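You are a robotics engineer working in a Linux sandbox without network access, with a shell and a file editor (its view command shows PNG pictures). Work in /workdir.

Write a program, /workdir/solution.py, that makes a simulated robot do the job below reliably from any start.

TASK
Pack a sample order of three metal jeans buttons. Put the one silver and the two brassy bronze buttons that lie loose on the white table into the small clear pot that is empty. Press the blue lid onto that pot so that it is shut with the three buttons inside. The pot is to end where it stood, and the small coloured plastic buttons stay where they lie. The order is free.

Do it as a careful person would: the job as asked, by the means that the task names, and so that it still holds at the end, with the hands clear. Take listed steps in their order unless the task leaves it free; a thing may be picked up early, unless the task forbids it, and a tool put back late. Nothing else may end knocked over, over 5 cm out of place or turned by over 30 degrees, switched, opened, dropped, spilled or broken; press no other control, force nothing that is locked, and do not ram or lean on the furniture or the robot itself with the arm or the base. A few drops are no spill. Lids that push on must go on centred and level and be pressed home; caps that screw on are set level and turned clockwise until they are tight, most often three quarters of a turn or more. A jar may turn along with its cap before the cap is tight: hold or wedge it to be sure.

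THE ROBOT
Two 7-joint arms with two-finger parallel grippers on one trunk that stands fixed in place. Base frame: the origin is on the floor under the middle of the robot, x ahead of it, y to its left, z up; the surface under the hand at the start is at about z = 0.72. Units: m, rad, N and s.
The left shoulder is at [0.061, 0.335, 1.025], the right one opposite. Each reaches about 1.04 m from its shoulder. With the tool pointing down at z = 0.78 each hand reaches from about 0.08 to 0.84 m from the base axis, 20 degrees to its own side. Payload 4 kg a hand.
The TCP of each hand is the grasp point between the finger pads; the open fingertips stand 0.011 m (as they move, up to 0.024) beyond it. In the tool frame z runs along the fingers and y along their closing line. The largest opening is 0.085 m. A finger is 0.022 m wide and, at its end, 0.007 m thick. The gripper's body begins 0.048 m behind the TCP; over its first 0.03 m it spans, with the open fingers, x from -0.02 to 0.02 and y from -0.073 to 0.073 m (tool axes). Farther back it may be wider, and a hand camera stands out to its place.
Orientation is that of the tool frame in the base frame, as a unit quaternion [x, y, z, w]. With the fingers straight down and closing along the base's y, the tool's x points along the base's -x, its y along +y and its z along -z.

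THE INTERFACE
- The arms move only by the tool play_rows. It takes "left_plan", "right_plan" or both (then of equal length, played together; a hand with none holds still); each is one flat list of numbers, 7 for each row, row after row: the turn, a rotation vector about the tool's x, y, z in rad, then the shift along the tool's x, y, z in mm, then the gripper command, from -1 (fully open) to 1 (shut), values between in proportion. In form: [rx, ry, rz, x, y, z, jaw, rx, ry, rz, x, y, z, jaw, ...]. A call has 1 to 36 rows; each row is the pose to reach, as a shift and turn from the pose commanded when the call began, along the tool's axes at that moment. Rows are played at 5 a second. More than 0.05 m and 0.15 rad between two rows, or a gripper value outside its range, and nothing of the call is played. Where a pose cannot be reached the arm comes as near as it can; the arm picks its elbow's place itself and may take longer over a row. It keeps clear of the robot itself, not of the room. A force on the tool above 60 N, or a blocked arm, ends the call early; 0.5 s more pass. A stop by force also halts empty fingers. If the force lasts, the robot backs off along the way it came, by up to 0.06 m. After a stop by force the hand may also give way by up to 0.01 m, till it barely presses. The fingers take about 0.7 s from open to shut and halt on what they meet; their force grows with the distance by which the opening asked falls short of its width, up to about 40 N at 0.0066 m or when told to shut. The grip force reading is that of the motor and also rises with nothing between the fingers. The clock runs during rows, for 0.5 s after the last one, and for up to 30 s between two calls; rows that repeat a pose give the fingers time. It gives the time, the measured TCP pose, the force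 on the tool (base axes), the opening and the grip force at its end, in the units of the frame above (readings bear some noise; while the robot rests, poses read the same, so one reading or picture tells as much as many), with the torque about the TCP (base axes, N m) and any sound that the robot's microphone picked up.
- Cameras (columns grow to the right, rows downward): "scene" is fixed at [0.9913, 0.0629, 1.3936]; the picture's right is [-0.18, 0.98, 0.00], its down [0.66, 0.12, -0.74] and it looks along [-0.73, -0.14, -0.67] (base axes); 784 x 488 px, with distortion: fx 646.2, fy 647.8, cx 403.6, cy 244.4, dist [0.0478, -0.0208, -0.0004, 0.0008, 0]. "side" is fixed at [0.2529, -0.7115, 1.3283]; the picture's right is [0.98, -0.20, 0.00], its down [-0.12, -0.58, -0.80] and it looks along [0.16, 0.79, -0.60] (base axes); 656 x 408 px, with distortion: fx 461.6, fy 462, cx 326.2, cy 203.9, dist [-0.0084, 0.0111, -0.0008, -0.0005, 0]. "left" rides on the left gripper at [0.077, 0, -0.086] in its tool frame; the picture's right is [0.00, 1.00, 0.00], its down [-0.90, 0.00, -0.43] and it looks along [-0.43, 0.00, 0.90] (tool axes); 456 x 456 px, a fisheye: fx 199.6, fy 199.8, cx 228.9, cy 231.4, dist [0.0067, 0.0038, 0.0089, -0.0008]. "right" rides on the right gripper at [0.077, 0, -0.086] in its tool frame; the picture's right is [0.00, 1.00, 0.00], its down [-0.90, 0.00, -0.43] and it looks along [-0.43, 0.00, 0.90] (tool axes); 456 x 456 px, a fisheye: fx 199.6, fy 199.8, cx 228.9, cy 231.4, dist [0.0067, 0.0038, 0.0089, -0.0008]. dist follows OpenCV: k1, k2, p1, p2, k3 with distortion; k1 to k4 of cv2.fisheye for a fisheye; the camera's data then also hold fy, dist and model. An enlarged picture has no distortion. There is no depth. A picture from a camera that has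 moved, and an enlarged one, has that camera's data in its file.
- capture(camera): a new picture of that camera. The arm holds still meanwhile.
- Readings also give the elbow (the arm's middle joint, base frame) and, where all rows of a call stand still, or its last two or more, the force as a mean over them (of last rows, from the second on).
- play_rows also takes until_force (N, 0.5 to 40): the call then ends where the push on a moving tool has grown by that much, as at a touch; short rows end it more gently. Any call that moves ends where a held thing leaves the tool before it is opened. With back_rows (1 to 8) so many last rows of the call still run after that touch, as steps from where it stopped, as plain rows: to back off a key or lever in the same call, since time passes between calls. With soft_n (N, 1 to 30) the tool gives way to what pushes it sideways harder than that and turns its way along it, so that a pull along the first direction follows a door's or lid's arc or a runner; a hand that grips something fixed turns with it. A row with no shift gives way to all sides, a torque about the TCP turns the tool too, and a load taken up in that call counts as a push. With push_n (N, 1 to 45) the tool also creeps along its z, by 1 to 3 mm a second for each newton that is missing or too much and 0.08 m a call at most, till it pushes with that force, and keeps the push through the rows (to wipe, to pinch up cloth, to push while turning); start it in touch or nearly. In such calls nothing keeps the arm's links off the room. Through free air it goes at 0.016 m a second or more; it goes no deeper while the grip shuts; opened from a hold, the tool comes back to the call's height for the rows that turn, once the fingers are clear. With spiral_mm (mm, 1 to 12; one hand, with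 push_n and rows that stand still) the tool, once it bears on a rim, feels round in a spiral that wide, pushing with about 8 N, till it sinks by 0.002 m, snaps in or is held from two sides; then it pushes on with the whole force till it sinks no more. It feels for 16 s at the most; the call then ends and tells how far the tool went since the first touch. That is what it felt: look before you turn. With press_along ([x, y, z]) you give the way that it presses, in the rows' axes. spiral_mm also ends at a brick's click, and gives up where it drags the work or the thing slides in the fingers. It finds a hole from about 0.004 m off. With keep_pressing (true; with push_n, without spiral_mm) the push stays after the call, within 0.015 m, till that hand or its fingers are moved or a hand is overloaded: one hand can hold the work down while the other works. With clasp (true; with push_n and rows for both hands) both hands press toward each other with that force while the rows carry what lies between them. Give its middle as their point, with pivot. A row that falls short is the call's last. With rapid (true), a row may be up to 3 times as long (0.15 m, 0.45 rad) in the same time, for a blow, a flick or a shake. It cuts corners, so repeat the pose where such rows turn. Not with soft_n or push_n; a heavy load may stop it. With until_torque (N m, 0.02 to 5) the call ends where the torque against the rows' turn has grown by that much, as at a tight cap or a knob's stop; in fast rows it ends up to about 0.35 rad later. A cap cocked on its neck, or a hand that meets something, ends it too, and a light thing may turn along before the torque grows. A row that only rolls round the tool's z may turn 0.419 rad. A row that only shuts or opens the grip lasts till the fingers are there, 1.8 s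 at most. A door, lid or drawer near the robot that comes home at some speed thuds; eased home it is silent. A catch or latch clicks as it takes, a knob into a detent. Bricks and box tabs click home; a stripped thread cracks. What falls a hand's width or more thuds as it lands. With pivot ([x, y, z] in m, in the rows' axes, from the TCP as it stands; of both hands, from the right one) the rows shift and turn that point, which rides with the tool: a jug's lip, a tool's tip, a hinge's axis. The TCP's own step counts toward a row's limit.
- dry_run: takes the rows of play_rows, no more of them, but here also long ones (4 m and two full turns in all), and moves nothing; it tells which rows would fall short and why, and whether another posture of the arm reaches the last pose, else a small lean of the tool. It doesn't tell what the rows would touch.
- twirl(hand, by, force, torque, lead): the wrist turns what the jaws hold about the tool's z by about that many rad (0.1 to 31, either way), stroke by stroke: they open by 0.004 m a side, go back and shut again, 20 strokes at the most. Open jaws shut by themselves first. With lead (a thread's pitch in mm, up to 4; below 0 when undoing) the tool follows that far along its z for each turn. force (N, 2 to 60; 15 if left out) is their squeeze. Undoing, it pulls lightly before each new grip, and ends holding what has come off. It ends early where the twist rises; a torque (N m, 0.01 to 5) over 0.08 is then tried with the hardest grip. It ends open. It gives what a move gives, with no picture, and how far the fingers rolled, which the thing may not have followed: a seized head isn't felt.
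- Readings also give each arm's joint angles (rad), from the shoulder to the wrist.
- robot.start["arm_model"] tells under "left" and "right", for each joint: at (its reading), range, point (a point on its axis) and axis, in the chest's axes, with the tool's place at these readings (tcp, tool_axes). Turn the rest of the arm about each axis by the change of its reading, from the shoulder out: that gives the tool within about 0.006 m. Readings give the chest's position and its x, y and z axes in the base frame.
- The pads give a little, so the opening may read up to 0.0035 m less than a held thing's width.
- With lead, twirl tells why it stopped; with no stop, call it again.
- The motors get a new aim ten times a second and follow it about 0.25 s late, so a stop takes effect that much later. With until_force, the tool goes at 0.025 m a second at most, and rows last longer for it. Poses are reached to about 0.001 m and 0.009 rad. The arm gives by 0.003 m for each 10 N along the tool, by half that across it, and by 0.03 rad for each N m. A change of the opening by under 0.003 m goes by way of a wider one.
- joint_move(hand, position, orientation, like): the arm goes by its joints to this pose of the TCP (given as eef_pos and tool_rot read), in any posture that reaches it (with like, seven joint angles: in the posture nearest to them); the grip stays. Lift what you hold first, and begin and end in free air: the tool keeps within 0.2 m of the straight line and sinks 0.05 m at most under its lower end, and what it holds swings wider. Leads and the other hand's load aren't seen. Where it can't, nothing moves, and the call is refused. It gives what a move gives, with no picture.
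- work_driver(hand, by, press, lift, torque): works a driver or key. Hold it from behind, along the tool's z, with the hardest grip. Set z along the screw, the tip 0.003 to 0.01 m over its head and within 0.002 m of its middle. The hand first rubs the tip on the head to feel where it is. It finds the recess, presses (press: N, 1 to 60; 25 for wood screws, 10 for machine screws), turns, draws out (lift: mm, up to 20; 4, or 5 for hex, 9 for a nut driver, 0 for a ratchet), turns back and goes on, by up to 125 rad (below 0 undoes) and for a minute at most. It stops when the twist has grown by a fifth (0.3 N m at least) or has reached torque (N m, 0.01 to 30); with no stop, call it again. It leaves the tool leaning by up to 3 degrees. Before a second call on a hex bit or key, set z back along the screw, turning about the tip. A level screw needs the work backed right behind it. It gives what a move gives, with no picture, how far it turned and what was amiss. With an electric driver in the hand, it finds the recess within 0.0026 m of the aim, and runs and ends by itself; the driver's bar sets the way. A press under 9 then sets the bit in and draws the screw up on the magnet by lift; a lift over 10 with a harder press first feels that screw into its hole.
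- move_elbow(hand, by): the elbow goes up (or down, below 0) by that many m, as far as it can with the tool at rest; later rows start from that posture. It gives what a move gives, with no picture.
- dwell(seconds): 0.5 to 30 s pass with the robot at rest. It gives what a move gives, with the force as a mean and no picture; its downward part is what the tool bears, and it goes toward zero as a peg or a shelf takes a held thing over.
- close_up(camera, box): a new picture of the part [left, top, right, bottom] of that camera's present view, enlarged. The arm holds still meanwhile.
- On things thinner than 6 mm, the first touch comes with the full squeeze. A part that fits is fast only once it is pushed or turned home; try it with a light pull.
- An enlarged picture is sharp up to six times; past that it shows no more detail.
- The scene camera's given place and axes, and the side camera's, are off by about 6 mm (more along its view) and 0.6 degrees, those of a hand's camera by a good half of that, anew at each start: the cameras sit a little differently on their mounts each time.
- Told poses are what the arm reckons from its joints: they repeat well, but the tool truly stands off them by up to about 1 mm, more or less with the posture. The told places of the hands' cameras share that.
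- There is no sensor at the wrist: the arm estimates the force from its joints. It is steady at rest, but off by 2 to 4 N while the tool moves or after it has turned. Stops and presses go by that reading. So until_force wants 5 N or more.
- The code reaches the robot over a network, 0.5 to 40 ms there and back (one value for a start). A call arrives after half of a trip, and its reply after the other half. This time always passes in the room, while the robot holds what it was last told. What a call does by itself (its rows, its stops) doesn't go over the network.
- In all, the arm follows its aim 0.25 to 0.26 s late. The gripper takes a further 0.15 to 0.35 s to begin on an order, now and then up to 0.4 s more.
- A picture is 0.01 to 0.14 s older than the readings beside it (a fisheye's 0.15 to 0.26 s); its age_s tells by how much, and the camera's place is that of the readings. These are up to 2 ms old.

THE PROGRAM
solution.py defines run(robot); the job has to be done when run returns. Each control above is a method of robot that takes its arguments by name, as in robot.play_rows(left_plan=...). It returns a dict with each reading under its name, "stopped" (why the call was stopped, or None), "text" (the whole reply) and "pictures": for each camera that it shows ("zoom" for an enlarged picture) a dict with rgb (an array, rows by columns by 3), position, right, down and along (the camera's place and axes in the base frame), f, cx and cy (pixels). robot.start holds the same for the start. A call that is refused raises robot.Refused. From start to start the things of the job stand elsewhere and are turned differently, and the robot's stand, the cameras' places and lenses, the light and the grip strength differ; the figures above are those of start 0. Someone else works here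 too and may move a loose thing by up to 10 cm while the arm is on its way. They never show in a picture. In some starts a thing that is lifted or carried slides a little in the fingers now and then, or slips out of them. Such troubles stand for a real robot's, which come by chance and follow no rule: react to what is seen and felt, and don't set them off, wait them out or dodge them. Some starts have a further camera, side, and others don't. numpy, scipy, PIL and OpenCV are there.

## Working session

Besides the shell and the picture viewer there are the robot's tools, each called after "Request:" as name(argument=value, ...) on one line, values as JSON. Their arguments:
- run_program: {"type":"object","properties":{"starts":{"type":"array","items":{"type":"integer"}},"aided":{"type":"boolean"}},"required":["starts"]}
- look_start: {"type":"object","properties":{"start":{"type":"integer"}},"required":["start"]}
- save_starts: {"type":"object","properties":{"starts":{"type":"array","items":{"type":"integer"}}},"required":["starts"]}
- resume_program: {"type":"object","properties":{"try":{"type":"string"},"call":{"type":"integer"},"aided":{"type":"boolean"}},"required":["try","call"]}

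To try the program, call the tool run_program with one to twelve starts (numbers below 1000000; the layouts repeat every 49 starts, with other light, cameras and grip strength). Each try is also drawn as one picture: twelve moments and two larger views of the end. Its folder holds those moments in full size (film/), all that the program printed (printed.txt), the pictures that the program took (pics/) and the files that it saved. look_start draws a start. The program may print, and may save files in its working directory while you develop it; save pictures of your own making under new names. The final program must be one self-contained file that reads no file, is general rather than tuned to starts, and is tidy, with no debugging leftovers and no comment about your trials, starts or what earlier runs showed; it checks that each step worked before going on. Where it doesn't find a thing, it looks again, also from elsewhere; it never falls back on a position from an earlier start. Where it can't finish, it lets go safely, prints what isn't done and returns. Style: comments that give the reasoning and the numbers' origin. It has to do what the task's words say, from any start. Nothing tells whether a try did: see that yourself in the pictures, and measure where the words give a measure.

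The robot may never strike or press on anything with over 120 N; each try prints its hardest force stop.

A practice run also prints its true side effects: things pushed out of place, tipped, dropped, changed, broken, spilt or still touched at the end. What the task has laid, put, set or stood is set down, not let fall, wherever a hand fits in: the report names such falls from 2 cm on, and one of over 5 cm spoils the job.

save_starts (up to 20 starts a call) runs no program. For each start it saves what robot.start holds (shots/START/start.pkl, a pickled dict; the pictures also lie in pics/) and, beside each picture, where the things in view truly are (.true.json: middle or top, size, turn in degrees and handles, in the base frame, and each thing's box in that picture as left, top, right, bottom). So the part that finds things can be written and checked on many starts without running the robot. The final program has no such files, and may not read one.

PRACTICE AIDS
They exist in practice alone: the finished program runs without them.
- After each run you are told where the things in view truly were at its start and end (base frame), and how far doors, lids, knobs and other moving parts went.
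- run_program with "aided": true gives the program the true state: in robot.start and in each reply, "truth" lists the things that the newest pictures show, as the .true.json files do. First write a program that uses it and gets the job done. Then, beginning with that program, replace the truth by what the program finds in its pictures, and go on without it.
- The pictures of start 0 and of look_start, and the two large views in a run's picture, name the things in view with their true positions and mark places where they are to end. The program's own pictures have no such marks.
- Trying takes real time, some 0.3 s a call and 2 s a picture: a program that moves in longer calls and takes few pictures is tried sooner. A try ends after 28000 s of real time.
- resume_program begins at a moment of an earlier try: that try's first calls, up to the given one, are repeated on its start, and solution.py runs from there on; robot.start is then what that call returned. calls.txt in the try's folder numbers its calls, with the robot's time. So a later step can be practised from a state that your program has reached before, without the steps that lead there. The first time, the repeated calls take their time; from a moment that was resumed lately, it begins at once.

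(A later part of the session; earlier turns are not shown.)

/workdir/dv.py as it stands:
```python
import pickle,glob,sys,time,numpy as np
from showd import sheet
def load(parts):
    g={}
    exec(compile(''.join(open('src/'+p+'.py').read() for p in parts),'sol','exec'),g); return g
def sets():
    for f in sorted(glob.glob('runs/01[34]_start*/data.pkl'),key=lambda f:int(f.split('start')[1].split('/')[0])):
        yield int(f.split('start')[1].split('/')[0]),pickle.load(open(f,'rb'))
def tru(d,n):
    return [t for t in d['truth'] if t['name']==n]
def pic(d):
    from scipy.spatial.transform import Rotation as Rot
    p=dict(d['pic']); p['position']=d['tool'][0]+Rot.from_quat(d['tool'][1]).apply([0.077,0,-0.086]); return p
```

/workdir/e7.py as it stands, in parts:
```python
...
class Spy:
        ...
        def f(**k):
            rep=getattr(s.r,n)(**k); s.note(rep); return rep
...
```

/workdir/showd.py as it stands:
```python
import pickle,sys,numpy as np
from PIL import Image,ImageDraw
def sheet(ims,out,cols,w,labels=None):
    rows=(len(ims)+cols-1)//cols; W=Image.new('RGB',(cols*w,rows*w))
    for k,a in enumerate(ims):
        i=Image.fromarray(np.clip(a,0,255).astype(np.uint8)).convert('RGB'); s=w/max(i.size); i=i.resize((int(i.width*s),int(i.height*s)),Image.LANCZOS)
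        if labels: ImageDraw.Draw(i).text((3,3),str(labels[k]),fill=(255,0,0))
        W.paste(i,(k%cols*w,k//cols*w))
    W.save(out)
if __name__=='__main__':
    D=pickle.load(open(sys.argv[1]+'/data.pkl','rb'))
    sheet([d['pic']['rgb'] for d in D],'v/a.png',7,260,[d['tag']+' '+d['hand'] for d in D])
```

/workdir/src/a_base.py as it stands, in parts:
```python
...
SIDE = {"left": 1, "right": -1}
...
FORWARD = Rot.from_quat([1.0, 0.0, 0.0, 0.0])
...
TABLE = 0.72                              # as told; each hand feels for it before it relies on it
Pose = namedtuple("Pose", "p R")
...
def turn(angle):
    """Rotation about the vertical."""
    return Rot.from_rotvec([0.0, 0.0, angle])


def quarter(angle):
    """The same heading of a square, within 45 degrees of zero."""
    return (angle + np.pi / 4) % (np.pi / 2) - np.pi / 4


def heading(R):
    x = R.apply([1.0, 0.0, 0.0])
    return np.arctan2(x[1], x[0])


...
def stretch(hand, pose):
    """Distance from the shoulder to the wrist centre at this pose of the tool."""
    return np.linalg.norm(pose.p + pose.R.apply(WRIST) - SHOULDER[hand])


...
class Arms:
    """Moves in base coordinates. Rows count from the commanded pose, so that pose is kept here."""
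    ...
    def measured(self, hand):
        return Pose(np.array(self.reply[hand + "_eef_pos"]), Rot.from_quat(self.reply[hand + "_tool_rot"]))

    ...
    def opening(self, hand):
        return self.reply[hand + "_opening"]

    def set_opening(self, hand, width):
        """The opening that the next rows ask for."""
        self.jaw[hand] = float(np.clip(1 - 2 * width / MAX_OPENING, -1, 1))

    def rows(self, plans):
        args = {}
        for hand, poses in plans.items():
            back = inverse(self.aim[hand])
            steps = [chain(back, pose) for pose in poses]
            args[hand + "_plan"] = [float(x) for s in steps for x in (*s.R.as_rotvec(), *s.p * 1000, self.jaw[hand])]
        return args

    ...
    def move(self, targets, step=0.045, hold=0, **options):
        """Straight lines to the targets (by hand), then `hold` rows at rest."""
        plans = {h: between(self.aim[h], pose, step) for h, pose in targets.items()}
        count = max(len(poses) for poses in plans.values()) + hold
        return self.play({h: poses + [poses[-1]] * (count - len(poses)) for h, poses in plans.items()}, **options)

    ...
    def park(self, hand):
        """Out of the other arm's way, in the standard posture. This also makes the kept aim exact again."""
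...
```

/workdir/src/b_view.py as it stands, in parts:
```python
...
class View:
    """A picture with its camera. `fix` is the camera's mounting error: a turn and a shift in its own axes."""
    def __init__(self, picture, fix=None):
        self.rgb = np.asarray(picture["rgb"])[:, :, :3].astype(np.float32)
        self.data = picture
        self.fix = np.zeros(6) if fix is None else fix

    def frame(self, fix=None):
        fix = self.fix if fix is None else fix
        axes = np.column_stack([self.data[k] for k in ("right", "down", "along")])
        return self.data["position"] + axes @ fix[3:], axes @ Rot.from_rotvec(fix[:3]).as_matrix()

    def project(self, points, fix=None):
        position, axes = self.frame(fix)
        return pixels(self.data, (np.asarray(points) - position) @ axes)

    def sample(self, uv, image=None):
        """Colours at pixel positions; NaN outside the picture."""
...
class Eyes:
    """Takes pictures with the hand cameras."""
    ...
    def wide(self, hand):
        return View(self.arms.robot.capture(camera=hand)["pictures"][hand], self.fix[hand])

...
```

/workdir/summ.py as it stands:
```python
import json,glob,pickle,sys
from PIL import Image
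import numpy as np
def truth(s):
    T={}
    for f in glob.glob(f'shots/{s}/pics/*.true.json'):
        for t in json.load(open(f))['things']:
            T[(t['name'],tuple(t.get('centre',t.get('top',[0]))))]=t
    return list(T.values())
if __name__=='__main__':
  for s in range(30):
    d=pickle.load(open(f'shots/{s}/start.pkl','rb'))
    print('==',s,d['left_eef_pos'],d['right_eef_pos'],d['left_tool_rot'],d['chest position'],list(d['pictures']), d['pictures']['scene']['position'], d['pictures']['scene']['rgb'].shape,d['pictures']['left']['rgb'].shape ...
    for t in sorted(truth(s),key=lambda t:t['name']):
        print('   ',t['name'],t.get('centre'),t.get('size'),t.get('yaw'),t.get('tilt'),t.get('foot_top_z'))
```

```bash
cd /workdir; cat > src/e_find.py <<'E'


# ---------------------------------------------------------------- searching the table
def ground(middle, half, cell, height):
    """A level grid of points around the middle; the first index runs along x."""
    half = np.broadcast_to(half, 2)
    x, y = np.meshgrid(*[m + np.arange(-h, h, cell) for m, h in zip(middle, half)], indexing="ij")
    return np.stack([x, y, np.full_like(x, height)], -1)


def from_above(view, grid):
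    """The picture laid onto the grid; NaN where it shows nothing, or only at over 60 degrees from the vertical."""
    position, axes = view.frame()
    rays = grid - position
    rays /= np.linalg.norm(rays, axis=-1, keepdims=True)
    image = view.sample(view.project(grid))
    image[(rays[..., 2] > -0.5) | (rays @ axes[:, 2] < 0.5)] = np.nan
    return image


def table_colour(image):
    """The white table's colour in this picture: it is the commonest bright thing."""
    colours = image[np.isfinite(image[..., 0])]
    if len(colours) == 0:
        return np.full(3, 255.0)
    return np.median(colours[colours[:, 1] >= np.percentile(colours[:, 1], 60)], 0)


def blobs(mask):
    labels, count = ndimage.label(mask)
    return [np.argwhere(labels[box] == k + 1) + [s.start for s in box] for k, box in enumerate(ndimage.find_objects(labels))]


def lid_candidates(view, grid):
    """Blue patches of the lid's size and shape, as (likeness, pose), the best first."""
    cell = grid[1, 0, 0] - grid[0, 0, 0]
    image = from_above(view, grid)
    red, green, blue = np.moveaxis(np.nan_to_num(image / table_colour(image)), -1, 0)
    mask = ndimage.binary_opening((blue - red > 0.2 * blue) & (blue - green > 0.13 * blue) & (blue > 0.2), iterations=2)
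    found = []
    for cells in blobs(ndimage.binary_fill_holes(mask)):
        points = grid[tuple(cells.T)][:, :2].astype(np.float32)
        middle, sides, degrees = cv2.minAreaRect(points)
        # Rounded corners leave out 4 % of the square; a slanted view adds up to 0.01 m of the lid's side.
        miss = max(abs(np.array(sides) - 0.102)) / 0.02 + abs(len(cells) * cell ** 2 / 0.01 - 1) / 0.3
        if miss < 1.5:
            found.append((-miss, Pose(np.r_[middle, TABLE], turn(quarter(np.radians(degrees))))))
    return sorted(found, key=lambda f: -f[0])


def pot_candidates(views, grid):
    """Places where faint edges in all the views line up to a rim, as (score, pose), the best first."""
    cell = grid[1, 0, 0] - grid[0, 0, 0]
    field, weight = np.zeros(grid.shape[:2], complex), np.full(grid.shape[:2], 0.02)
    for view in views:
        image = from_above(view, grid)
        tone = np.log(image[..., 1] / table_colour(image)[1] + 0.02)
        slope = (ndimage.sobel(tone, 0) + 1j * ndimage.sobel(tone, 1)) / 8
        # Squared, so that light-to-dark and dark-to-light count alike; a step of 1 % per cell already counts half.
        lines = slope ** 2 / (abs(slope) ** 2 + 0.01 ** 2)
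        usable = np.isfinite(lines) & (ndimage.minimum_filter(np.nan_to_num(tone, nan=-9), 3) > -0.8)
        # Nearer views show the thin rim better.
        worth = usable * (0.25 / np.linalg.norm(grid - view.frame()[0], axis=-1)) ** 3
        field += np.where(usable, lines, 0) * worth
        weight += worth
    field = ndimage.gaussian_filter(field / weight, 0.0015 / cell)
    angles, scores, reach = np.radians(np.arange(-45, 45, 3)), [], int(0.06 / cell)
    for angle in angles:
        points, normals = (turn(angle).apply(v) for v in POT_EDGE)
        template = np.zeros((2 * reach + 1,) * 2, complex)
        np.add.at(template, tuple(np.rint(points[:, :2] / cell + reach).astype(int).T), (normals[:, 0] + 1j * normals[:, 1]) ** 2)
        scores.append(sum(cv2.filter2D(part(field).astype(np.float32), -1, part(template).astype(np.float32) / len(points))
                          for part in (np.real, np.imag)))
    best, which = np.max(scores, 0), np.argmax(scores, 0)
    peaks = np.argwhere((best == ndimage.maximum_filter(best, int(0.04 / cell))) & (best > 0.08))
    return sorted([(best[i, j], Pose(grid[i, j].copy(), turn(angles[which[i, j]]))) for i, j in peaks], key=lambda f: -f[0])


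def button_candidates(view, grid):
    """Small things on the table that differ from it: their places."""
    cell = grid[1, 0, 0] - grid[0, 0, 0]
    image = from_above(view, grid)
    tone = np.log(np.nan_to_num(image[..., 2] / table_colour(image)[2]) + 0.02).astype(np.float32)
    # The table as it would look without anything under 0.03 m: a median keeps the edges of shadows and big things.
    size = int(0.04 / cell) | 1
    around = cv2.medianBlur(np.clip(tone * 64 + 200, 0, 255).astype(np.uint8), size) / 64 - 200 / 64
    mask = ndimage.binary_closing((tone - around < -0.25) & (around > -0.9), iterations=2)
    places = []
    for cells in blobs(mask):
        points = grid[tuple(cells.T)]
        middle, radius = cv2.minEnclosingCircle(points[:, :2].astype(np.float32))
        if 0.005 < radius < 0.019 and len(cells) * cell ** 2 > 0.25 * np.pi * radius ** 2:
            places.append(np.r_[middle, TABLE])
    return places
E
python t1.py >/dev/null 2>&1; cat > t7.py <<'E'
from dv import *
from summ import truth
g=load(['a_base','b_view','c_fit','d_pot','e_find']); globals().update(g)
np.set_printoptions(linewidth=200,suppress=True,precision=3)
C=pickle.load(open('cal.pkl','rb')); ims=[]
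G=lambda z,c=0.002:ground((0.55,-0.12),(0.4,0.55),c,z)
for s in range(30):
    st=pickle.load(open(f'shots/{s}/start.pkl','rb')); T=truth(s); lid=[t for t in T if t['name']=='pot lid'][0]['centre']
    print(s,[(k[:2],[(round(a,1),round(np.linalg.norm(p.p[:2]-lid[:2])*1000)) for a,p in lid_candidates(View(v),G(0.725))]) for k,v in st['pictures'].items()])
for s,D in sets():
    T=truth(s); pot=[t for t in T if t['name']=='stock pot'][0]; B=[np.array(t['centre']) for t in T if 'jeans' in t['name'] and t['centre'][0]<0.65]
    V=[View(pic(d),C[s,d['hand']][0]) for d in D if d['tag']=='survey']
    t0=time.time(); c=pot_candidates(V,G(RIM,0.0015)); t1=time.time()
    print(s,len(V),[(round(a,2),p.p[:2]) if np.linalg.norm(p.p[:2]-pot['centre'][:2])>0.01 else (round(a,2),'TRUE',round(np.linalg.norm(p.p[:2]-pot['centre'][:2])*1000,1),round(np.degrees(quarter(heading(p.R)-np.radians(pot['yaw']))))) for a,p in c[:4]],round(t1-t0,1))
    P=[button_candidates(v,G(TABLE+0.003,0.0015)) for v in V]; A=np.array([p for q in P for p in q])
    print('     buttons',[np.round(np.sort(np.linalg.norm(A[:,:2]-b[:2],axis=1))[np.sort(np.linalg.norm(A[:,:2]-b[:2],axis=1))<0.02]*1000).tolist() for b in B],'false',len([a for a in A if min(np.linalg.norm(a[:2]-b[:2]) for b in B)>0.02]),round(time.time()-t1,1))
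    if s in(1,21):
        for v,p in zip(V,P):
            gr=G(TABLE+0.003,0.0015); im=np.nan_to_num(from_above(v,gr)).astype(np.uint8).copy()
            for q in p: cv2.circle(im,tuple(int(x) for x in ((q-gr[0,0])[1::-1]/0.0015)),14,(255,0,0),2)
            ims.append(im[::-1,::-1])
im=np.vstack([np.hstack(ims[k:k+3] if k<9 else [ims[9]]*3) for k in (0,3,6)]); cv2.imwrite('v/a.png',cv2.resize(im[...,::-1],None,fx=.85,fy=.85,interpolation=cv2.INTER_AREA))
E
python t7.py 2>&1 | sed 's/np.float32//g;s/np.float64//g;s/array//g'
```

```text
sol:478: RuntimeWarning: invalid value encountered in divide
0 [('sc', [((-0.7), 2)]), ('ri', [((-0.9), 14)]), ('le', [((-0.1), 3)]), ('si', [((-0.9), 3)])]
1 [('sc', [((-0.2), 12)]), ('ri', [((-0.4), 2)]), ('le', [((-0.1), 7)]), ('si', [((-0.7), 5)])]
2 [('sc', [((-0.8), 3)]), ('ri', [((-0.3), 8)]), ('le', [((-0.1), 3)]), ('si', [((-0.5), 3)])]
3 [('sc', [((-0.7), 1)]), ('ri', [((-0.3), 2)]), ('le', [((-0.2), 0)]), ('si', [((-0.5), 2)])]
4 [('sc', [((-0.2), 6)]), ('ri', [((-0.4), 5)]), ('le', [((-0.3), 1)]), ('si', [((-0.3), 2)])]
5 [('sc', [((-0.3), 21)]), ('ri', [((-0.3), 9)]), ('le', [((-0.3), 4)]), ('si', [((-0.3), 5)])]
6 [('sc', [((-0.1), 10)]), ('ri', [((-0.3), 10)]), ('le', [((-0.1), 5)]), ('si', [((-0.7), 8)])]
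7 [('sc', [((-0.3), 11)]), ('ri', [((-0.2), 6)]), ('le', [((-0.5), 4)]), ('si', [((-0.2), 6)])]
8 [('sc', [((-0.1), 6)]), ('ri', [((-0.4), 5)]), ('le', [((-0.2), 2)]), ('si', [((-0.3), 8)])]
9 [('sc', [((-0.4), 11)]), ('ri', []), ('le', [((-0.2), 6)]), ('si', [((-0.7), 4)])]
10 [('sc', [((-0.2), 8)]), ('ri', [((-0.9), 10)]), ('le', [((-0.2), 2)]), ('si', [((-0.4), 3)])]
11 [('sc', [((-0.1), 7)]), ('ri', [((-0.1), 6)]), ('le', [((-0.1), 3)]), ('si', [])]
12 [('sc', [((-0.2), 1)]), ('ri', [((-0.7), 10)]), ('le', [((-0.0), 1)]), ('si', [((-0.1), 7)])]
13 [('sc', [((-0.6), 1)]), ('ri', [((-0.4), 2)]), ('le', [((-0.3), 3)]), ('si', [((-0.1), 4)])]
14 [('sc', [((-0.1), 10)]), ('ri', [((-0.5), 4)]), ('le', [((-0.2), 2)]), ('si', [((-0.1), 5)])]
15 [('sc', [((-0.1), 8)]), ('ri', [((-0.3), 6)]), ('le', [((-0.1), 4)]), ('si', [((-0.1), 13)])]
16 [('sc', [((-0.4), 17)]), ('ri', [((-0.8), 15)]), ('le', [((-0.3), 9)]), ('si', [((-0.3), 4)])]
17 [('sc', [((-0.2), 7)]), ('ri', [((-0.1), 6)]), ('le', [((-0.3), 2)]), ('si', [((-0.6), 3)])]
18 [('sc', [((-0.0), 1)]), ('ri', []), ('le', [((-0.2), 6)]), ('si', [((-0.2), 2)])]
19 [('sc', [((-0.3), 12)]), ('ri', []), ('le', [((-0.2), 4)]), ('si', [((-0.8), 8)])]
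20 [('sc', [((-1.2), 20)]), ('ri', [((-1.0), 14)]), ('le', [((-0.1), 2)]), ('si', [((-0.4), 1)])]
21 [('sc', [((-0.4), 8)]), ('ri', [((-0.5), 7)]), ('le', [((-0.1), 2)]), ('si', [((-0.8), 11)])]
22 [('sc', [((-0.7), 14)]), ('ri', [((-1.1), 6)]), ('le', [((-0.1), 2)]), ('si', [((-0.1), 3)])]
23 [('sc', [((-1.2), 24)]), ('ri', [((-0.1), 13)]), ('le', [((-0.2), 2)]), ('si', [((-0.3), 2)])]
24 [('sc', [((-0.3), 1)]), ('ri', [((-0.6), 6)]), ('le', [((-0.3), 2)]), ('si', [((-0.4), 7)])]
25 [('sc', [((-0.1), 6)]), ('ri', [((-0.5), 7)]), ('le', [((-0.2), 2)]), ('si', [((-0.5), 6)])]
26 [('sc', [((-1.1), 582)]), ('ri', [((-0.6), 7)]), ('le', [((-0.2), 6)]), ('si', [((-0.1), 11)])]
27 [('sc', [((-0.5), 9)]), ('ri', [((-0.6), 4)]), ('le', [((-0.1), 2)]), ('si', [((-0.1), 6)])]
28 [('sc', [((-0.4), 12)]), ('ri', [((-0.3), 6)]), ('le', [((-0.3), 4)]), ('si', [((-0.4), 8)])]
29 [('sc', [((-0.1), 14)]), ('ri', [((-0.3), 7)]), ('le', [((-0.1), 3)]), ('si', [((-0.6), 12)])]
1 5 [((0.65), ([0.539, 0.126])), ((0.49), ([0.294, 0.267])), ((0.45), ([0.383, 0.267])), ((0.45), ([0.663, 0.12 ]))] 1.4
     buttons [[1.0, 2.0, 2.0, 3.0, 3.0], [0.0, 1.0, 1.0, 2.0], [1.0, 2.0, 2.0, 2.0, 3.0]] false 35 0.3
2 5 [((0.58), ([0.539, 0.128])), ((0.51), 'TRUE', (0.7), 2), ((0.5), ([0.311, 0.269])), ((0.49), ([ 0.152, -0.607]))] 1.2
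     buttons [[0.0, 2.0, 3.0, 3.0, 4.0], [1.0, 2.0, 3.0, 4.0, 8.0], [1.0, 1.0, 2.0, 4.0]] false 40 0.3
3 5 [((0.67), ([0.539, 0.128])), ((0.52), 'TRUE', (0.0), 1), ((0.5), ([0.656, 0.236])), ((0.47), ([0.584, 0.236]))] 1.3
     buttons [[2.0, 4.0, 9.0], [2.0, 2.0, 4.0, 10.0], [2.0, 2.0, 3.0, 4.0, 6.0]] false 43 0.3
5 5 [((0.75), 'TRUE', (2.5), 0), ((0.56), ([0.539, 0.123])), ((0.49), ([0.581, 0.233])), ((0.47), ([0.669, 0.233]))] 1.3
     buttons [[2.0, 4.0, 6.0], [1.0, 3.0, 3.0, 4.0], [1.0, 1.0, 2.0, 4.0]] false 37 0.3
9 5 [((0.84), ([0.581, 0.17 ])), ((0.48), ([0.704, 0.165])), ((0.43), ([0.261, 0.284])), ((0.42), 'TRUE', (2.2), 1)] 1.3
     buttons [[1.0, 1.0, 3.0, 4.0], [2.0, 3.0, 5.0], [1.0, 1.0, 3.0, 3.0]] false 37 0.3
11 5 [((0.72), ([0.624, 0.212])), ((0.62), 'TRUE', (2.1), -1), ((0.47), ([ 0.267, -0.67 ])), ((0.45), ([0.264, 0.057]))] 1.3
     buttons [[3.0, 3.0, 5.0], [1.0, 2.0, 2.0, 3.0], [2.0, 3.0, 4.0]] false 38 0.3
15 5 [((0.67), 'TRUE', (2.7), 2), ((0.64), ([0.537, 0.084])), ((0.54), ([0.579, 0.218])), ((0.5), ([0.311, 0.258]))] 1.3
     buttons [[3.0, 4.0, 6.0], [2.0, 2.0, 2.0, 2.0], [2.0, 2.0, 3.0, 4.0]] false 41 0.3
17 5 [((0.61), ([0.539, 0.125])), ((0.56), 'TRUE', (2.1), -1), ((0.51), ([0.297, 0.273])), ((0.47), ([0.597, 0.236]))] 1.3
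     buttons [[0.0, 3.0, 4.0, 5.0], [1.0, 1.0, 2.0, 2.0, 5.0], [1.0, 2.0, 2.0, 4.0]] false 44 0.3
20 5 [((0.6), ([0.54 , 0.128])), ((0.52), 'TRUE', (0.7), 0), ((0.51), ([0.297, 0.273])), ((0.48), ([0.602, 0.234]))] 1.2
     buttons [[1.0, 1.0, 3.0, 5.0], [1.0, 3.0, 3.0, 5.0], [1.0, 2.0, 3.0, 5.0, 5.0]] false 37 0.3
21 5 [((0.71), ([0.582, 0.081])), ((0.53), 'TRUE', (3.0), -1), ((0.51), ([0.308, 0.257])), ((0.47), ([0.665, 0.221]))] 1.3
     buttons [[1.0, 2.0, 3.0, 4.0, 5.0], [0.0, 1.0, 2.0, 4.0], [1.0, 1.0, 1.0, 3.0]] false 35 0.3
24 5 [((0.61), ([0.537, 0.083])), ((0.51), ([0.654, 0.221])), ((0.5), ([0.297, 0.26 ])), ((0.49), ([0.599, 0.221]))] 1.3
     buttons [[1.0, 4.0, 4.0, 5.0], [1.0, 1.0, 2.0, 4.0], [2.0, 2.0, 3.0, 5.0]] false 37 0.3
26 5 [((0.78), ([0.582, 0.083])), ((0.59), 'TRUE', (3.2), 0), ((0.49), ([0.312, 0.249])), ((0.46), ([0.383, 0.249]))] 1.4
     buttons [[2.0, 4.0], [1.0, 2.0, 3.0, 3.0, 5.0], [2.0, 2.0, 2.0, 3.0]] false 29 0.3
```

View /workdir/v/a.png

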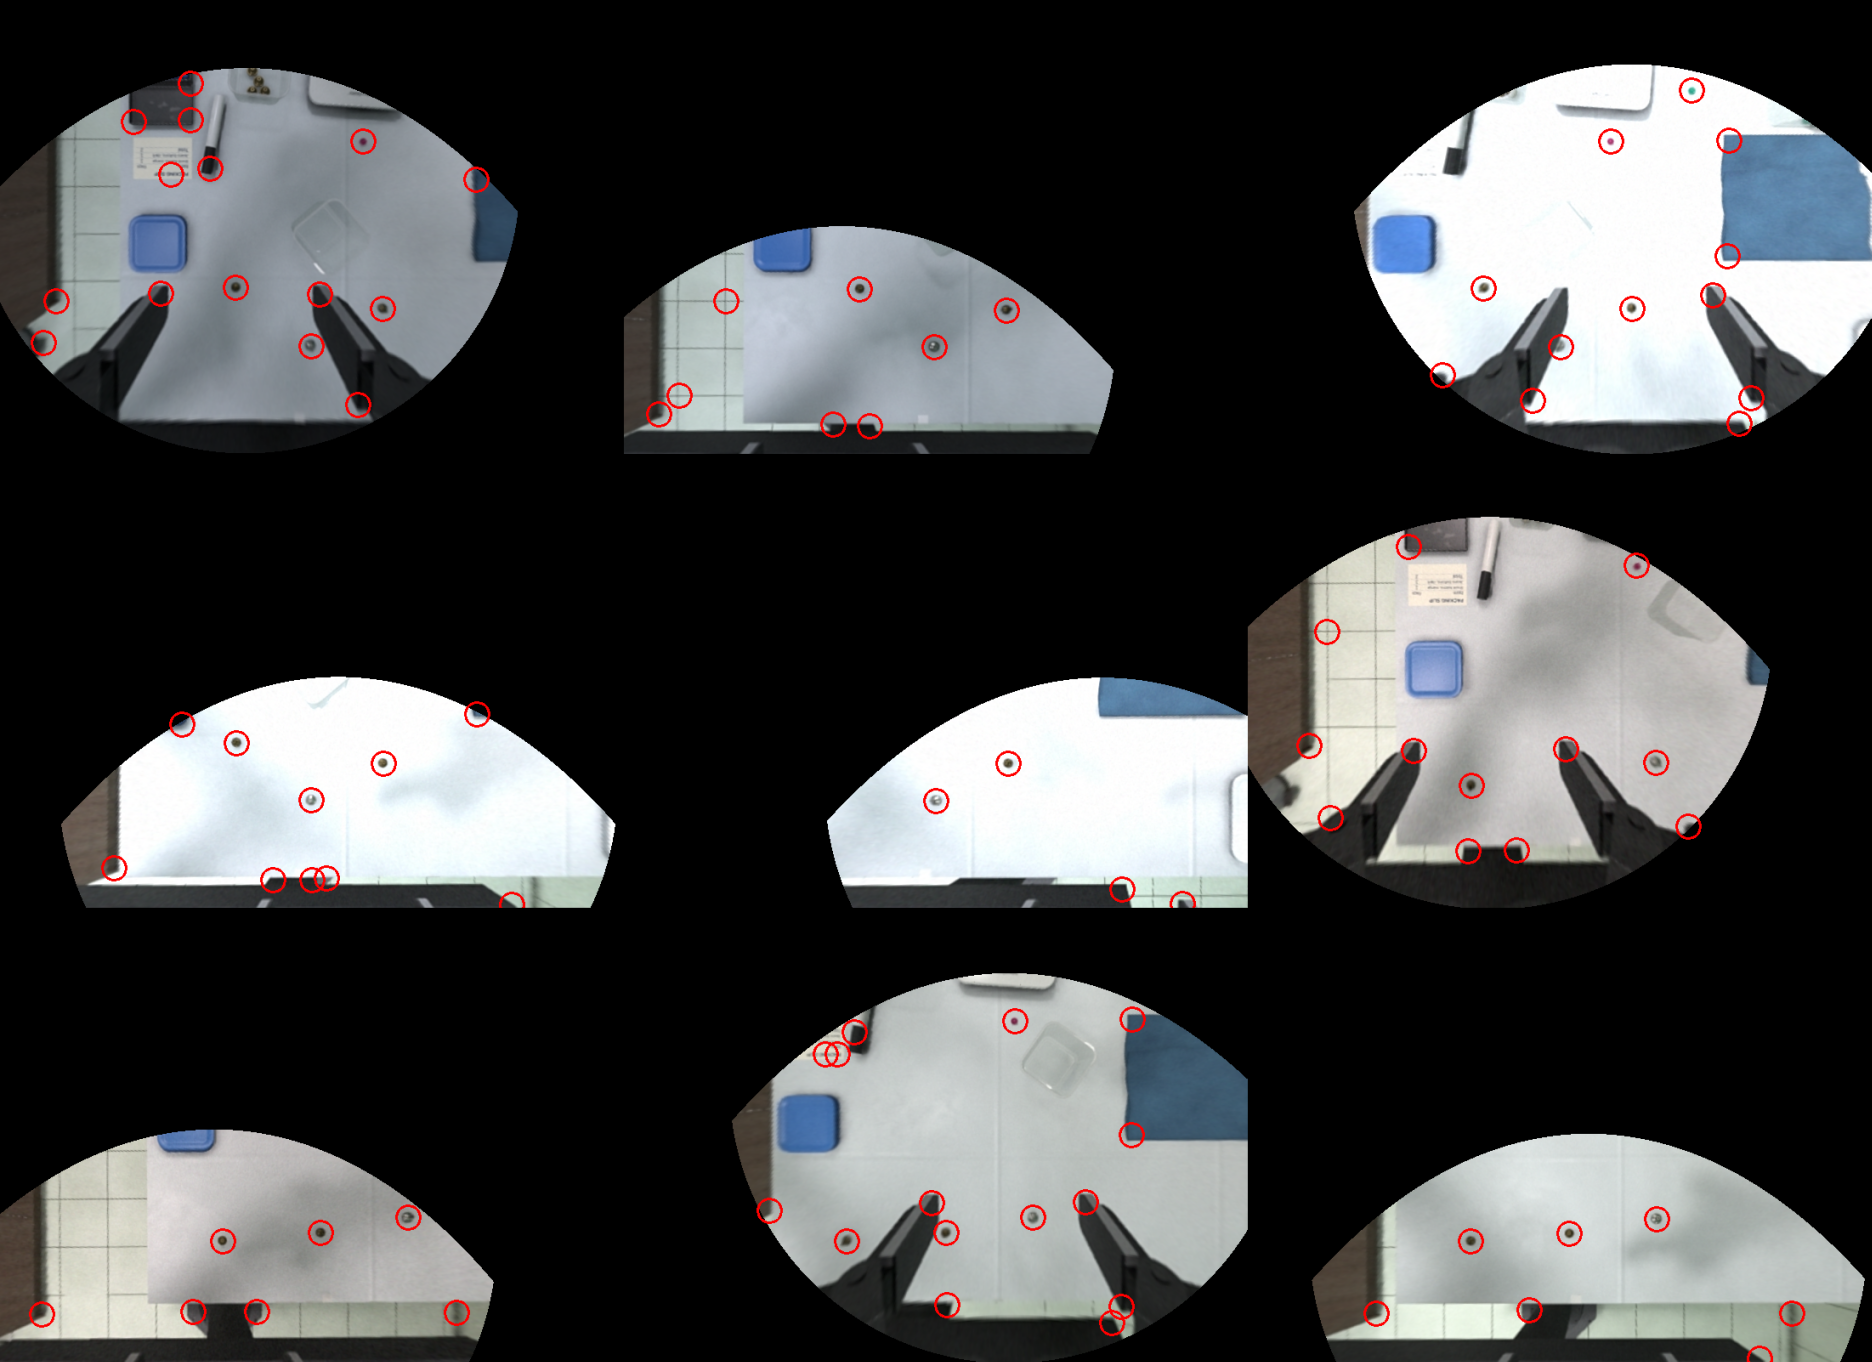

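```bash
cd /workdir; python - <<'E'
s=open('src/e_find.py').read()
a=s.index('def pot_candidates'); 
s=s[:a]+'''def relative(image):
    """Brightness and tint against the table: the log of their ratios."""
    logs = np.log(image + 4) - np.log(table_colour(image) + 4)
    return logs[..., 1], np.hypot(logs[..., 0] - logs[..., 1], logs[..., 2] - logs[..., 1])


def pot_candidates(view, grid):
    """Places where faint edges line up to all four sides of a rim, as (score, pose)."""
    cell = grid[1, 0, 0] - grid[0, 0, 0]
    tone, tint = relative(from_above(view, grid))
    slope = np.nan_to_num(ndimage.sobel(tone, 0) + 1j * ndimage.sobel(tone, 1)) / 8
    # Squared, so that light-to-dark and dark-to-light count alike; a step of 0.7 % per cell already counts half.
    lines = slope ** 2 / (abs(slope) ** 2 + 0.007 ** 2)
    # A clear pot leaves the table's colour nearly as it is, unlike the lid, the paper or the floor.
    lines *= ndimage.binary_erosion((tone > -0.7) & (ndimage.uniform_filter(np.nan_to_num(tint), 3) < 0.09))
    lines = ndimage.gaussian_filter(lines, 0.001 / cell)
    reach, rims, scores = int(0.06 / cell), [], []
    for angle in np.radians(np.arange(-45, 45, 4)):
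        points, normals = (turn(angle).apply(v) for v in POT_EDGE)
        cells, facing = np.rint(points[:, :2] / cell).astype(int), (normals[:, 0] + 1j * normals[:, 1]) ** 2
        template = np.zeros((2 * reach + 1,) * 2, complex)
        np.add.at(template, tuple(cells.T + reach), facing / len(cells))
        scores.append(sum(cv2.filter2D(part(lines).astype(np.float32), -1, part(template).astype(np.float32))
                          for part in (np.real, np.imag)))
        rims.append((angle, cells, facing))
    best, which = np.max(scores, 0), np.argmax(scores, 0)
    found, lines = [], np.pad(lines, reach)
    for i, j in np.argwhere((best == ndimage.maximum_filter(best, int(0.015 / cell))) & (best > 0.1)):
        angle, cells, facing = rims[which[i, j]]
        parts = (lines[tuple((cells + [i + reach, j + reach]).T)] * facing.conj()).real.reshape(8, -1).mean(1)
        # The weaker half of its eight stretches: two creases that cross make a corner, but no rim.
        found.append((np.sort(parts)[:4].mean(), Pose(grid[i, j].copy(), turn(angle))))
    return [f for f in found if f[0] > 0.05]


def button_candidates(view, grid):
    """Small things that lie alone on the table: their places."""
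    cell = grid[1, 0, 0] - grid[0, 0, 0]
    tone, tint = relative(from_above(view, grid))
    tone = np.nan_to_num(tone, nan=-3.0)
    # The table as it would look without anything under 0.03 m: a median keeps the edges of shadows and big things.
    around = cv2.medianBlur(np.clip(tone * 64 + 200, 0, 255).astype(np.uint8), int(0.04 / cell) | 1) / 64 - 200 / 64
    mask = ndimage.binary_closing((tone - around < -0.2) & (around > -0.9), iterations=2)
    ring = np.exp(2j * np.pi * np.arange(24) / 24)
    places = []
    for cells in blobs(mask):
        middle, radius = cv2.minEnclosingCircle(cells.astype(np.float32))
        at = np.array([ring.real, ring.imag]) * (radius + 0.005 / cell) + np.array(middle)[:, None]
        free = ((ndimage.map_coordinates(tone, at, order=0, cval=-3) > around[tuple(cells[0])] - 0.25)
                & (ndimage.map_coordinates(tint, at, order=0) < 0.1))
        if 0.005 < radius * cell < 0.019 and len(cells) > 0.25 * np.pi * radius ** 2 and free.mean() > 0.8:
            places.append(np.r_[grid[0, 0, :2] + np.array(middle) * cell, TABLE])
    return places
'''
open('src/e_find.py','w').write(s)
E
cat > t7.py <<'E'
from dv import *
from summ import truth
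g=load(['a_base','b_view','c_fit','d_pot','e_find']); globals().update(g)
np.set_printoptions(linewidth=200,suppress=True,precision=2)
C=pickle.load(open('cal.pkl','rb')); ims=[]
G=lambda z,c=0.002:ground((0.55,-0.12),(0.4,0.55),c,z)
def rep(v,pot):
    c=pot_candidates(v,G(RIM)); tr=[a for a,p in c if np.linalg.norm(p.p[:2]-pot['centre'][:2])<0.03]; fa=sorted([(a,p.p[:2]) for a,p in c if np.linalg.norm(p.p[:2]-pot['centre'][:2])>=0.03],key=lambda x:-x[0])
    return f"{max(tr,default=0):.2f}/{fa[0][0] if fa else 0:.2f}"+(str(fa[0][1]) if fa and fa[0][0]>0.2 else '')
for s in range(30):
    st=pickle.load(open(f'shots/{s}/start.pkl','rb')); T=truth(s); pot=[t for t in T if t['name']=='stock pot'][0]
    print(s,*[k[:2]+' '+rep(View(v),pot) for k,v in st['pictures'].items()])
for s,D in sets():
    T=truth(s); pot=[t for t in T if t['name']=='stock pot'][0]; B=[np.array(t['centre']) for t in T if 'jeans' in t['name'] and t['centre'][0]<0.65]
    V=[View(pic(d),C[s,d['hand']][0]) for d in D if d['tag']=='survey']
    t0=time.time(); print(s,*[rep(v,pot) for v in V],round(time.time()-t0,1))
    P=[button_candidates(v,G(TABLE+0.003,0.0015)) for v in V]; A=np.array([p for q in P for p in q])
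    print('     buttons',[int((np.linalg.norm(A[:,:2]-b[:2],axis=1)<0.012).sum()) for b in B],'false',*[a[:2] for a in A if min(np.linalg.norm(a[:2]-b[:2]) for b in B)>0.012])
E
python t7.py 2>&1
```

```text
Traceback (most recent call last):
  File "/workdir/t7.py", line 12, in <module>
    print(s,*[k[:2]+' '+rep(View(v),pot) for k,v in st['pictures'].items()])
                        ~~~^^^^^^^^^^^^^
  File "/workdir/t7.py", line 8, in rep
    c=pot_candidates(v,G(RIM)); tr=[a for a,p in c if np.linalg.norm(p.p[:2]-pot['centre'][:2])<0.03]; fa=sorted([(a,p.p[:2]) for a,p in c if np.linalg.norm(p.p[:2]-pot['centre'][:2])>=0.03],key=lambda x:-x[0])
  File "sol", line 498, in pot_candidates
ValueError: cannot reshape array of size 164 into shape (8,newaxis)
```

```bash
cd /workdir; python - <<'E'
s=open('src/e_find.py').read()
s=s.replace("parts = (lines[tuple((cells + [i + reach, j + reach]).T)] * facing.conj()).real.reshape(8, -1).mean(1)","agree = (lines[tuple((cells + [i + reach, j + reach]).T)] * facing.conj()).real\n        parts = [part.mean() for part in np.array_split(agree, 8)]")
open('src/e_find.py','w').write(s)
E
python t7.py 2>&1
```

```text
0 sc 0.70/0.24[ 0.62 -0.06] ri 0.62/0.13 le 0.32/0.34[0.69 0.19] si 0.71/0.20[ 0.56 -0.09]
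1 sc 0.56/0.18 ri 0.45/0.08 le 0.23/0.74[0.44 0.29] si 0.31/0.15
2 sc 0.69/0.12 ri 0.63/0.22[0.61 0.09] le 0.50/0.22[0.47 0.33] si 0.57/0.36[ 0.81 -0.02]
3 sc 0.78/0.16 ri 0.65/0.21[0.61 0.1 ] le 0.27/0.46[0.59 0.3 ] si 0.80/0.23[0.68 0.09]
4 sc 0.67/0.12 ri 0.57/0.25[ 0.76 -0.15] le 0.21/0.70[0.53 0.37] si 0.66/0.26[0.8  0.02]
5 sc 0.51/0.13 ri 0.43/0.25[0.65 0.1 ] le 0.43/0.70[0.44 0.3 ] si 0.71/0.58[ 0.8  -0.03]
6 sc 0.62/0.24[0.28 0.28] ri 0.56/0.28[ 0.75 -0.29] le 0.57/0.25[0.89 0.12] si 0.65/0.40[ 0.81 -0.08]
7 sc 0.56/0.15 ri 0.52/0.22[ 0.76 -0.14] le 0.43/0.57[0.62 0.31] si 0.00/0.09
8 sc 0.41/0.15 ri 0.69/0.23[0.65 0.2 ] le 0.53/0.34[0.81 0.07] si 0.74/0.21[ 0.66 -0.06]
9 sc 0.34/0.38[0.86 0.03] ri 0.73/0.13 le 0.41/0.75[0.37 0.37] si 0.61/0.18
10 sc 0.69/0.48[0.8  0.08] ri 0.66/0.19 le 0.33/0.75[0.42 0.37] si 0.51/0.11
11 sc 0.74/0.28[0.64 0.  ] ri 0.00/0.59[0.26 0.01] le 0.00/0.42[0.53 0.38] si 0.60/0.45[0.9  0.08]
12 sc 0.54/0.27[0.39 0.24] ri 0.50/0.22[0.61 0.1 ] le 0.30/0.50[0.45 0.31] si 0.57/0.27[ 0.79 -0.05]
13 sc 0.63/0.22[0.3  0.08] ri 0.60/0.24[ 0.77 -0.3 ] le 0.61/0.74[0.36 0.23] si 0.74/0.19
14 sc 0.61/0.17 ri 0.14/0.24[0.69 0.1 ] le 0.49/0.65[0.46 0.3 ] si 0.45/0.55[ 0.86 -0.02]
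15 sc 0.58/0.14 ri 0.65/0.39[0.65 0.03] le 0.53/0.76[0.45 0.23] si 0.24/0.22[ 0.78 -0.57]
16 sc 0.72/0.27[0.68 0.12] ri 0.59/0.29[0.65 0.11] le 0.47/0.67[0.49 0.35] si 0.66/0.28[ 0.8  -0.02]
17 sc 0.54/0.16 ri 0.39/0.63[0.72 0.21] le 0.45/0.67[0.34 0.32] si 0.33/0.52[ 0.81 -0.03]
18 sc 0.41/0.21[0.33 0.19] ri 0.56/0.16 le 0.18/0.69[0.51 0.28] si 0.54/0.18
19 sc 0.75/0.18 ri 0.57/0.20[ 0.56 -0.21] le 0.35/0.73[0.32 0.29] si 0.62/0.27[ 0.78 -0.57]
20 sc 0.61/0.14 ri 0.41/0.12 le 0.37/0.62[0.24 0.32] si 0.46/0.17
21 sc 0.61/0.14 ri 0.42/0.15 le 0.11/0.57[0.26 0.2 ] si 0.54/0.14
22 sc 0.52/0.26[0.66 0.15] ri 0.55/0.27[0.8  0.02] le 0.40/0.70[0.45 0.33] si 0.61/0.28[0.8  0.02]
23 sc 0.62/0.14 ri 0.52/0.31[ 0.27 -0.01] le 0.40/0.28[0.74 0.14] si 0.62/0.26[ 0.91 -0.02]
24 sc 0.44/0.20[0.24 0.15] ri 0.50/0.31[ 0.77 -0.3 ] le 0.57/0.69[0.34 0.21] si 0.33/0.22[ 0.77 -0.52]
25 sc 0.79/0.14 ri 0.60/0.23[ 0.88 -0.6 ] le 0.45/0.76[0.39 0.2 ] si 0.67/0.15
26 sc 0.71/0.21[0.74 0.08] ri 0.00/0.15 le 0.10/0.50[0.26 0.3 ] si 0.78/0.64[ 0.86 -0.08]
27 sc 0.59/0.26[ 0.81 -0.03] ri 0.52/0.27[0.65 0.08] le 0.56/0.60[0.24 0.32] si 0.47/0.19
28 sc 0.75/0.21[0.34 0.07] ri 0.31/0.28[0.68 0.09] le 0.16/0.63[0.32 0.3 ] si 0.48/0.15
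29 sc 0.63/0.16 ri 0.59/0.15 le 0.72/0.69[0.32 0.27] si 0.68/0.23[0.79 0.18]
1 0.53/0.30[0.64 0.12] 0.00/0.28[0.29 0.26] 0.00/0.09 0.00/0.09 0.00/0.09 2.7
     buttons [4, 4, 5] false [0.64 0.13] [0.64 0.15] [0.66 0.18] [0.69 0.11] [ 0.7  -0.21] [0.34 0.33] [0.42 0.25] [ 0.37 -0.64] [ 0.7  -0.21] [ 0.78 -0.04] [ 0.79 -0.35] [ 0.25 -0.64]
2 0.48/0.32[0.64 0.12] 0.15/0.34[0.38 0.27] 0.59/0.15 0.08/0.11 0.00/0.12 2.7
     buttons [5, 4, 4] false [0.64 0.15] [0.66 0.18] [0.68 0.13] [0.68 0.11] [ 0.7  -0.21] [0.7 0.3] [0.73 0.3 ] [0.28 0.25] [0.37 0.34] [0.41 0.34] [0.42 0.34] [ 0.7  -0.21] [ 0.79 -0.35] [ 0.79 -0.18]
3 0.45/0.33[0.6  0.23] 0.00/0.29[0.37 0.27] 0.67/0.14 0.00/0.18 0.00/0.11 2.8
     buttons [3, 4, 4] false [ 0.43 -0.13] [0.64 0.11] [0.64 0.13] [0.69 0.11] [ 0.7  -0.21] [ 0.42 -0.12] [0.64 0.11] [0.64 0.12] [ 0.7  -0.21] [ 0.78 -0.04] [ 0.79 -0.35]
5 0.81/0.25[0.64 0.12] 0.00/0.28[0.31 0.27] 0.83/0.15 0.00/0.14 0.00/0.14 2.7
     buttons [2, 4, 4] false [0.37 0.36] [0.64 0.15] [0.65 0.18] [0.68 0.13] [0.68 0.11] [ 0.7  -0.21] [0.7  0.31] [0.23 0.26] [0.34 0.25] [0.41 0.34] [ 0.7  -0.21] [ 0.78 -0.18] [ 0.79 -0.35]
9 0.55/0.29[0.68 0.17] 0.00/0.26[ 0.31 -0.06] 0.29/0.11 0.00/0.15 0.00/0.21[ 0.31 -0.13] 2.6
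     buttons [4, 3, 4] false [ 0.43 -0.14] [ 0.75 -0.16] [ 0.43 -0.11] [ 0.75 -0.16]
11 0.65/0.34[ 0.4  -0.02] 0.00/0.19 0.00/0.14 0.00/0.34[0.26 0.13] 0.00/0.34[ 0.26 -0.06] 2.7
     buttons [3, 4, 3] false [0.65 0.33] [0.74 0.25] [0.75 0.21] [ 0.8  -0.11] [ 0.38 -0.54] [ 0.8  -0.11]
15 0.74/0.31[0.64 0.08] 0.00/0.23[0.29 0.26] 0.79/0.25[0.63 0.04] 0.00/0.22[ 0.4  -0.26] 0.00/0.25[ 0.42 -0.55] 2.7
     buttons [2, 4, 4] false [0.35 0.36] [0.43 0.14] [0.64 0.08] [ 0.7  -0.26] [0.64 0.1 ] [0.68 0.06] [ 0.7  -0.26] [ 0.79 -0.4 ] [0.21 0.17]
17 0.65/0.28[0.51 0.24] 0.10/0.26[0.26 0.27] 0.24/0.15 0.00/0.09 0.00/0.10 2.6
     buttons [4, 5, 4] false [0.65 0.06] [0.64 0.11] [0.64 0.13] [0.64 0.15] [0.66 0.11] [0.67 0.13] [0.69 0.11] [ 0.7  -0.21] [0.71 0.31] [0.42 0.34] [0.44 0.34] [ 0.41 -0.12] [ 0.42 -0.39] [ 0.7  -0.21] [ 0.78 -0.04] [ 0.78 -0.21] [ 0.78 -0.18] [ 0.79 -0.35]
20 0.38/0.24[0.64 0.12] 0.00/0.28[0.3  0.27] 0.72/0.15 0.00/0.12 0.00/0.09 2.6
     buttons [4, 4, 5] false [0.37 0.3 ] [ 0.43 -0.14] [0.64 0.11] [0.64 0.13] [0.64 0.15] [0.66 0.18] [0.66 0.11] [0.68 0.11] [ 0.7  -0.21] [0.37 0.26] [0.39 0.26] [0.41 0.34] [0.42 0.34] [0.5  0.26] [ 0.7  -0.21] [ 0.78 -0.18] [ 0.79 -0.35]
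21 0.08/0.26[0.54 0.22] 0.00/0.30[0.4  0.26] 0.63/0.14 0.00/0.17 0.00/0.29[ 0.32 -0.55] 2.7
     buttons [5, 4, 4] false [ 0.43 -0.13] [0.64 0.29] [0.7  0.13] [0.73 0.06] [ 0.75 -0.26] [ 0.25 -0.1 ] [0.44 0.33] [ 0.43 -0.11] [0.69 0.06] [0.69 0.07] [ 0.75 -0.26]
24 0.45/0.32[0.64 0.08] 0.00/0.28[0.3  0.26] 0.58/0.14 0.00/0.16 0.00/0.14 2.7
     buttons [4, 4, 4] false [0.43 0.13] [0.64 0.06] [0.66 0.13] [0.69 0.06] [ 0.7  -0.26] [0.42 0.24] [ 0.42 -0.39] [0.64 0.1 ] [0.64 0.05] [0.66 0.06] [0.67 0.08] [ 0.7  -0.26] [ 0.79 -0.4 ]
26 0.55/0.26[0.53 0.21] 0.00/0.31[0.31 0.25] 0.69/0.14 0.00/0.26[ 0.31 -0.27] 0.00/0.33[ 0.32 -0.55] 2.7
     buttons [2, 5, 4] false [ 0.41 -0.14] [0.69 0.06] [ 0.24 -0.37] [ 0.24 -0.02] [ 0.42 -0.1 ] [0.69 0.07] [ 0.75 -0.26]
```

```bash
cd /workdir; cat > t8.py <<'E'
from dv import *
from summ import truth
g=load(['a_base','b_view','c_fit','d_pot','e_find']); globals().update(g)
C=pickle.load(open('cal.pkl','rb')); ims=[]; L=[]
for s,D in sets():
    T=truth(s); B=[t for t in T if 'jeans' in t['name'] and t['centre'][0]<0.65]
    for d in D:
        if d['tag']=='button':
            v=View(pic(d),C[s,d['hand']][0]); b=min(B,key=lambda t:np.linalg.norm(v.project(np.array([t['centre']]))-228))
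            im=from_above(v,ground(b['centre'][:2],0.02,0.0002,TABLE+0.002)); ims.append(np.nan_to_num(im)); L.append(s)
sheet(ims,'v/a.png',9,200,L)
E
python t8.py
```

```text
(no output)
```

View /workdir/v/a.png

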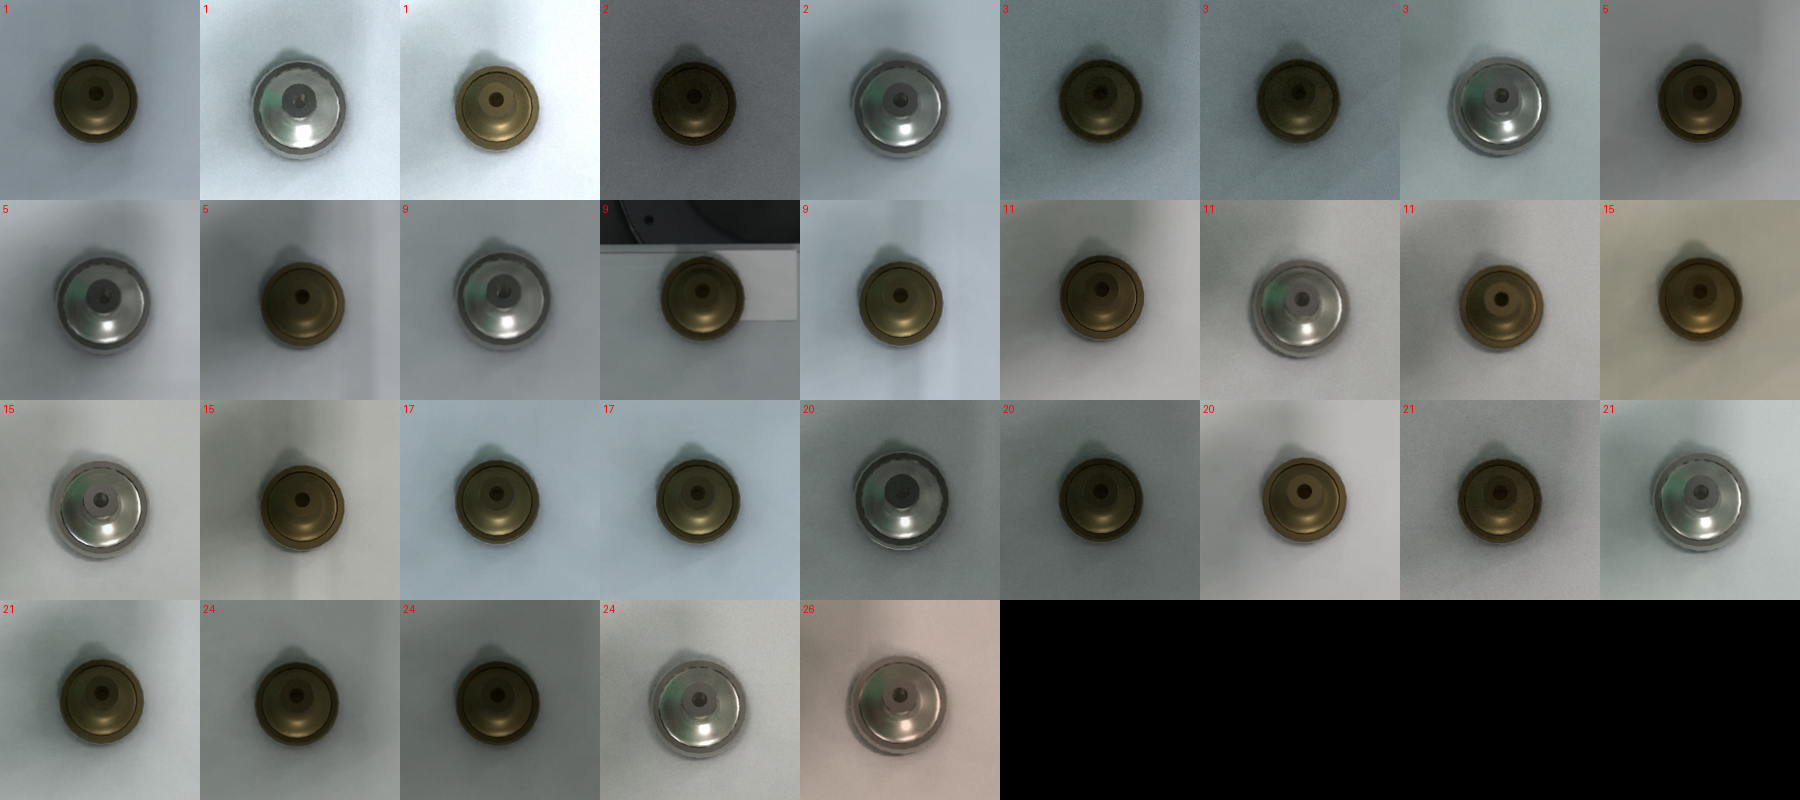

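```bash
cd /workdir
cat > e8.py <<'E'

import pickle
def run(robot):
    A=Arms(robot); E=Eyes(A)
    for h in SIDE: A.park(h)
    print(robot.start['arm_model']['right'])
    h='right'; why={}
    for z,yaw in ((0.7435,0),(0.7435,0.8),(0.7435,-0.8),(0.86,0)):
        print('z',z,'yaw',yaw)
        for x in np.arange(0.33,0.14,-0.03):
            line=''
            for y in np.arange(-0.1,-0.52,-0.05):
                P=Pose(np.array([x,y,z]),turn(yaw)*FORWARD)
                t=robot.dry_run(**A.rows({h:[Pose(np.array([0.42,y,0.86]),P.R),Pose(np.array([x,y,0.86]),P.R),P]}))['text']
                ok='fall short' not in t; line+=f" {stretch(h,P):.2f}{' ' if ok else '*'}"
                if not ok: why[(z,yaw,round(x,2),round(y,2))]=t
            print(round(x,2),line)
    for k in list(why)[::max(1,len(why)//6)]: print(k,why[k][:500])
    D=[]
    A.move({h:Pose(np.array([0.45,-0.3,0.85]),FORWARD)})
    for w in (0,0.02,0.035):
        A.set_opening(h,w); A.move({h:A.aim[h]},hold=4); v=E.wide(h); D.append((v.data,A.measured(h).p,A.measured(h).R.as_quat(),A.opening(h)))
    pickle.dump(D,open('g.pkl','wb'))
E
cat src/a_base.py src/b_view.py e8.py > solution.py
```

```text
(no output)
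```

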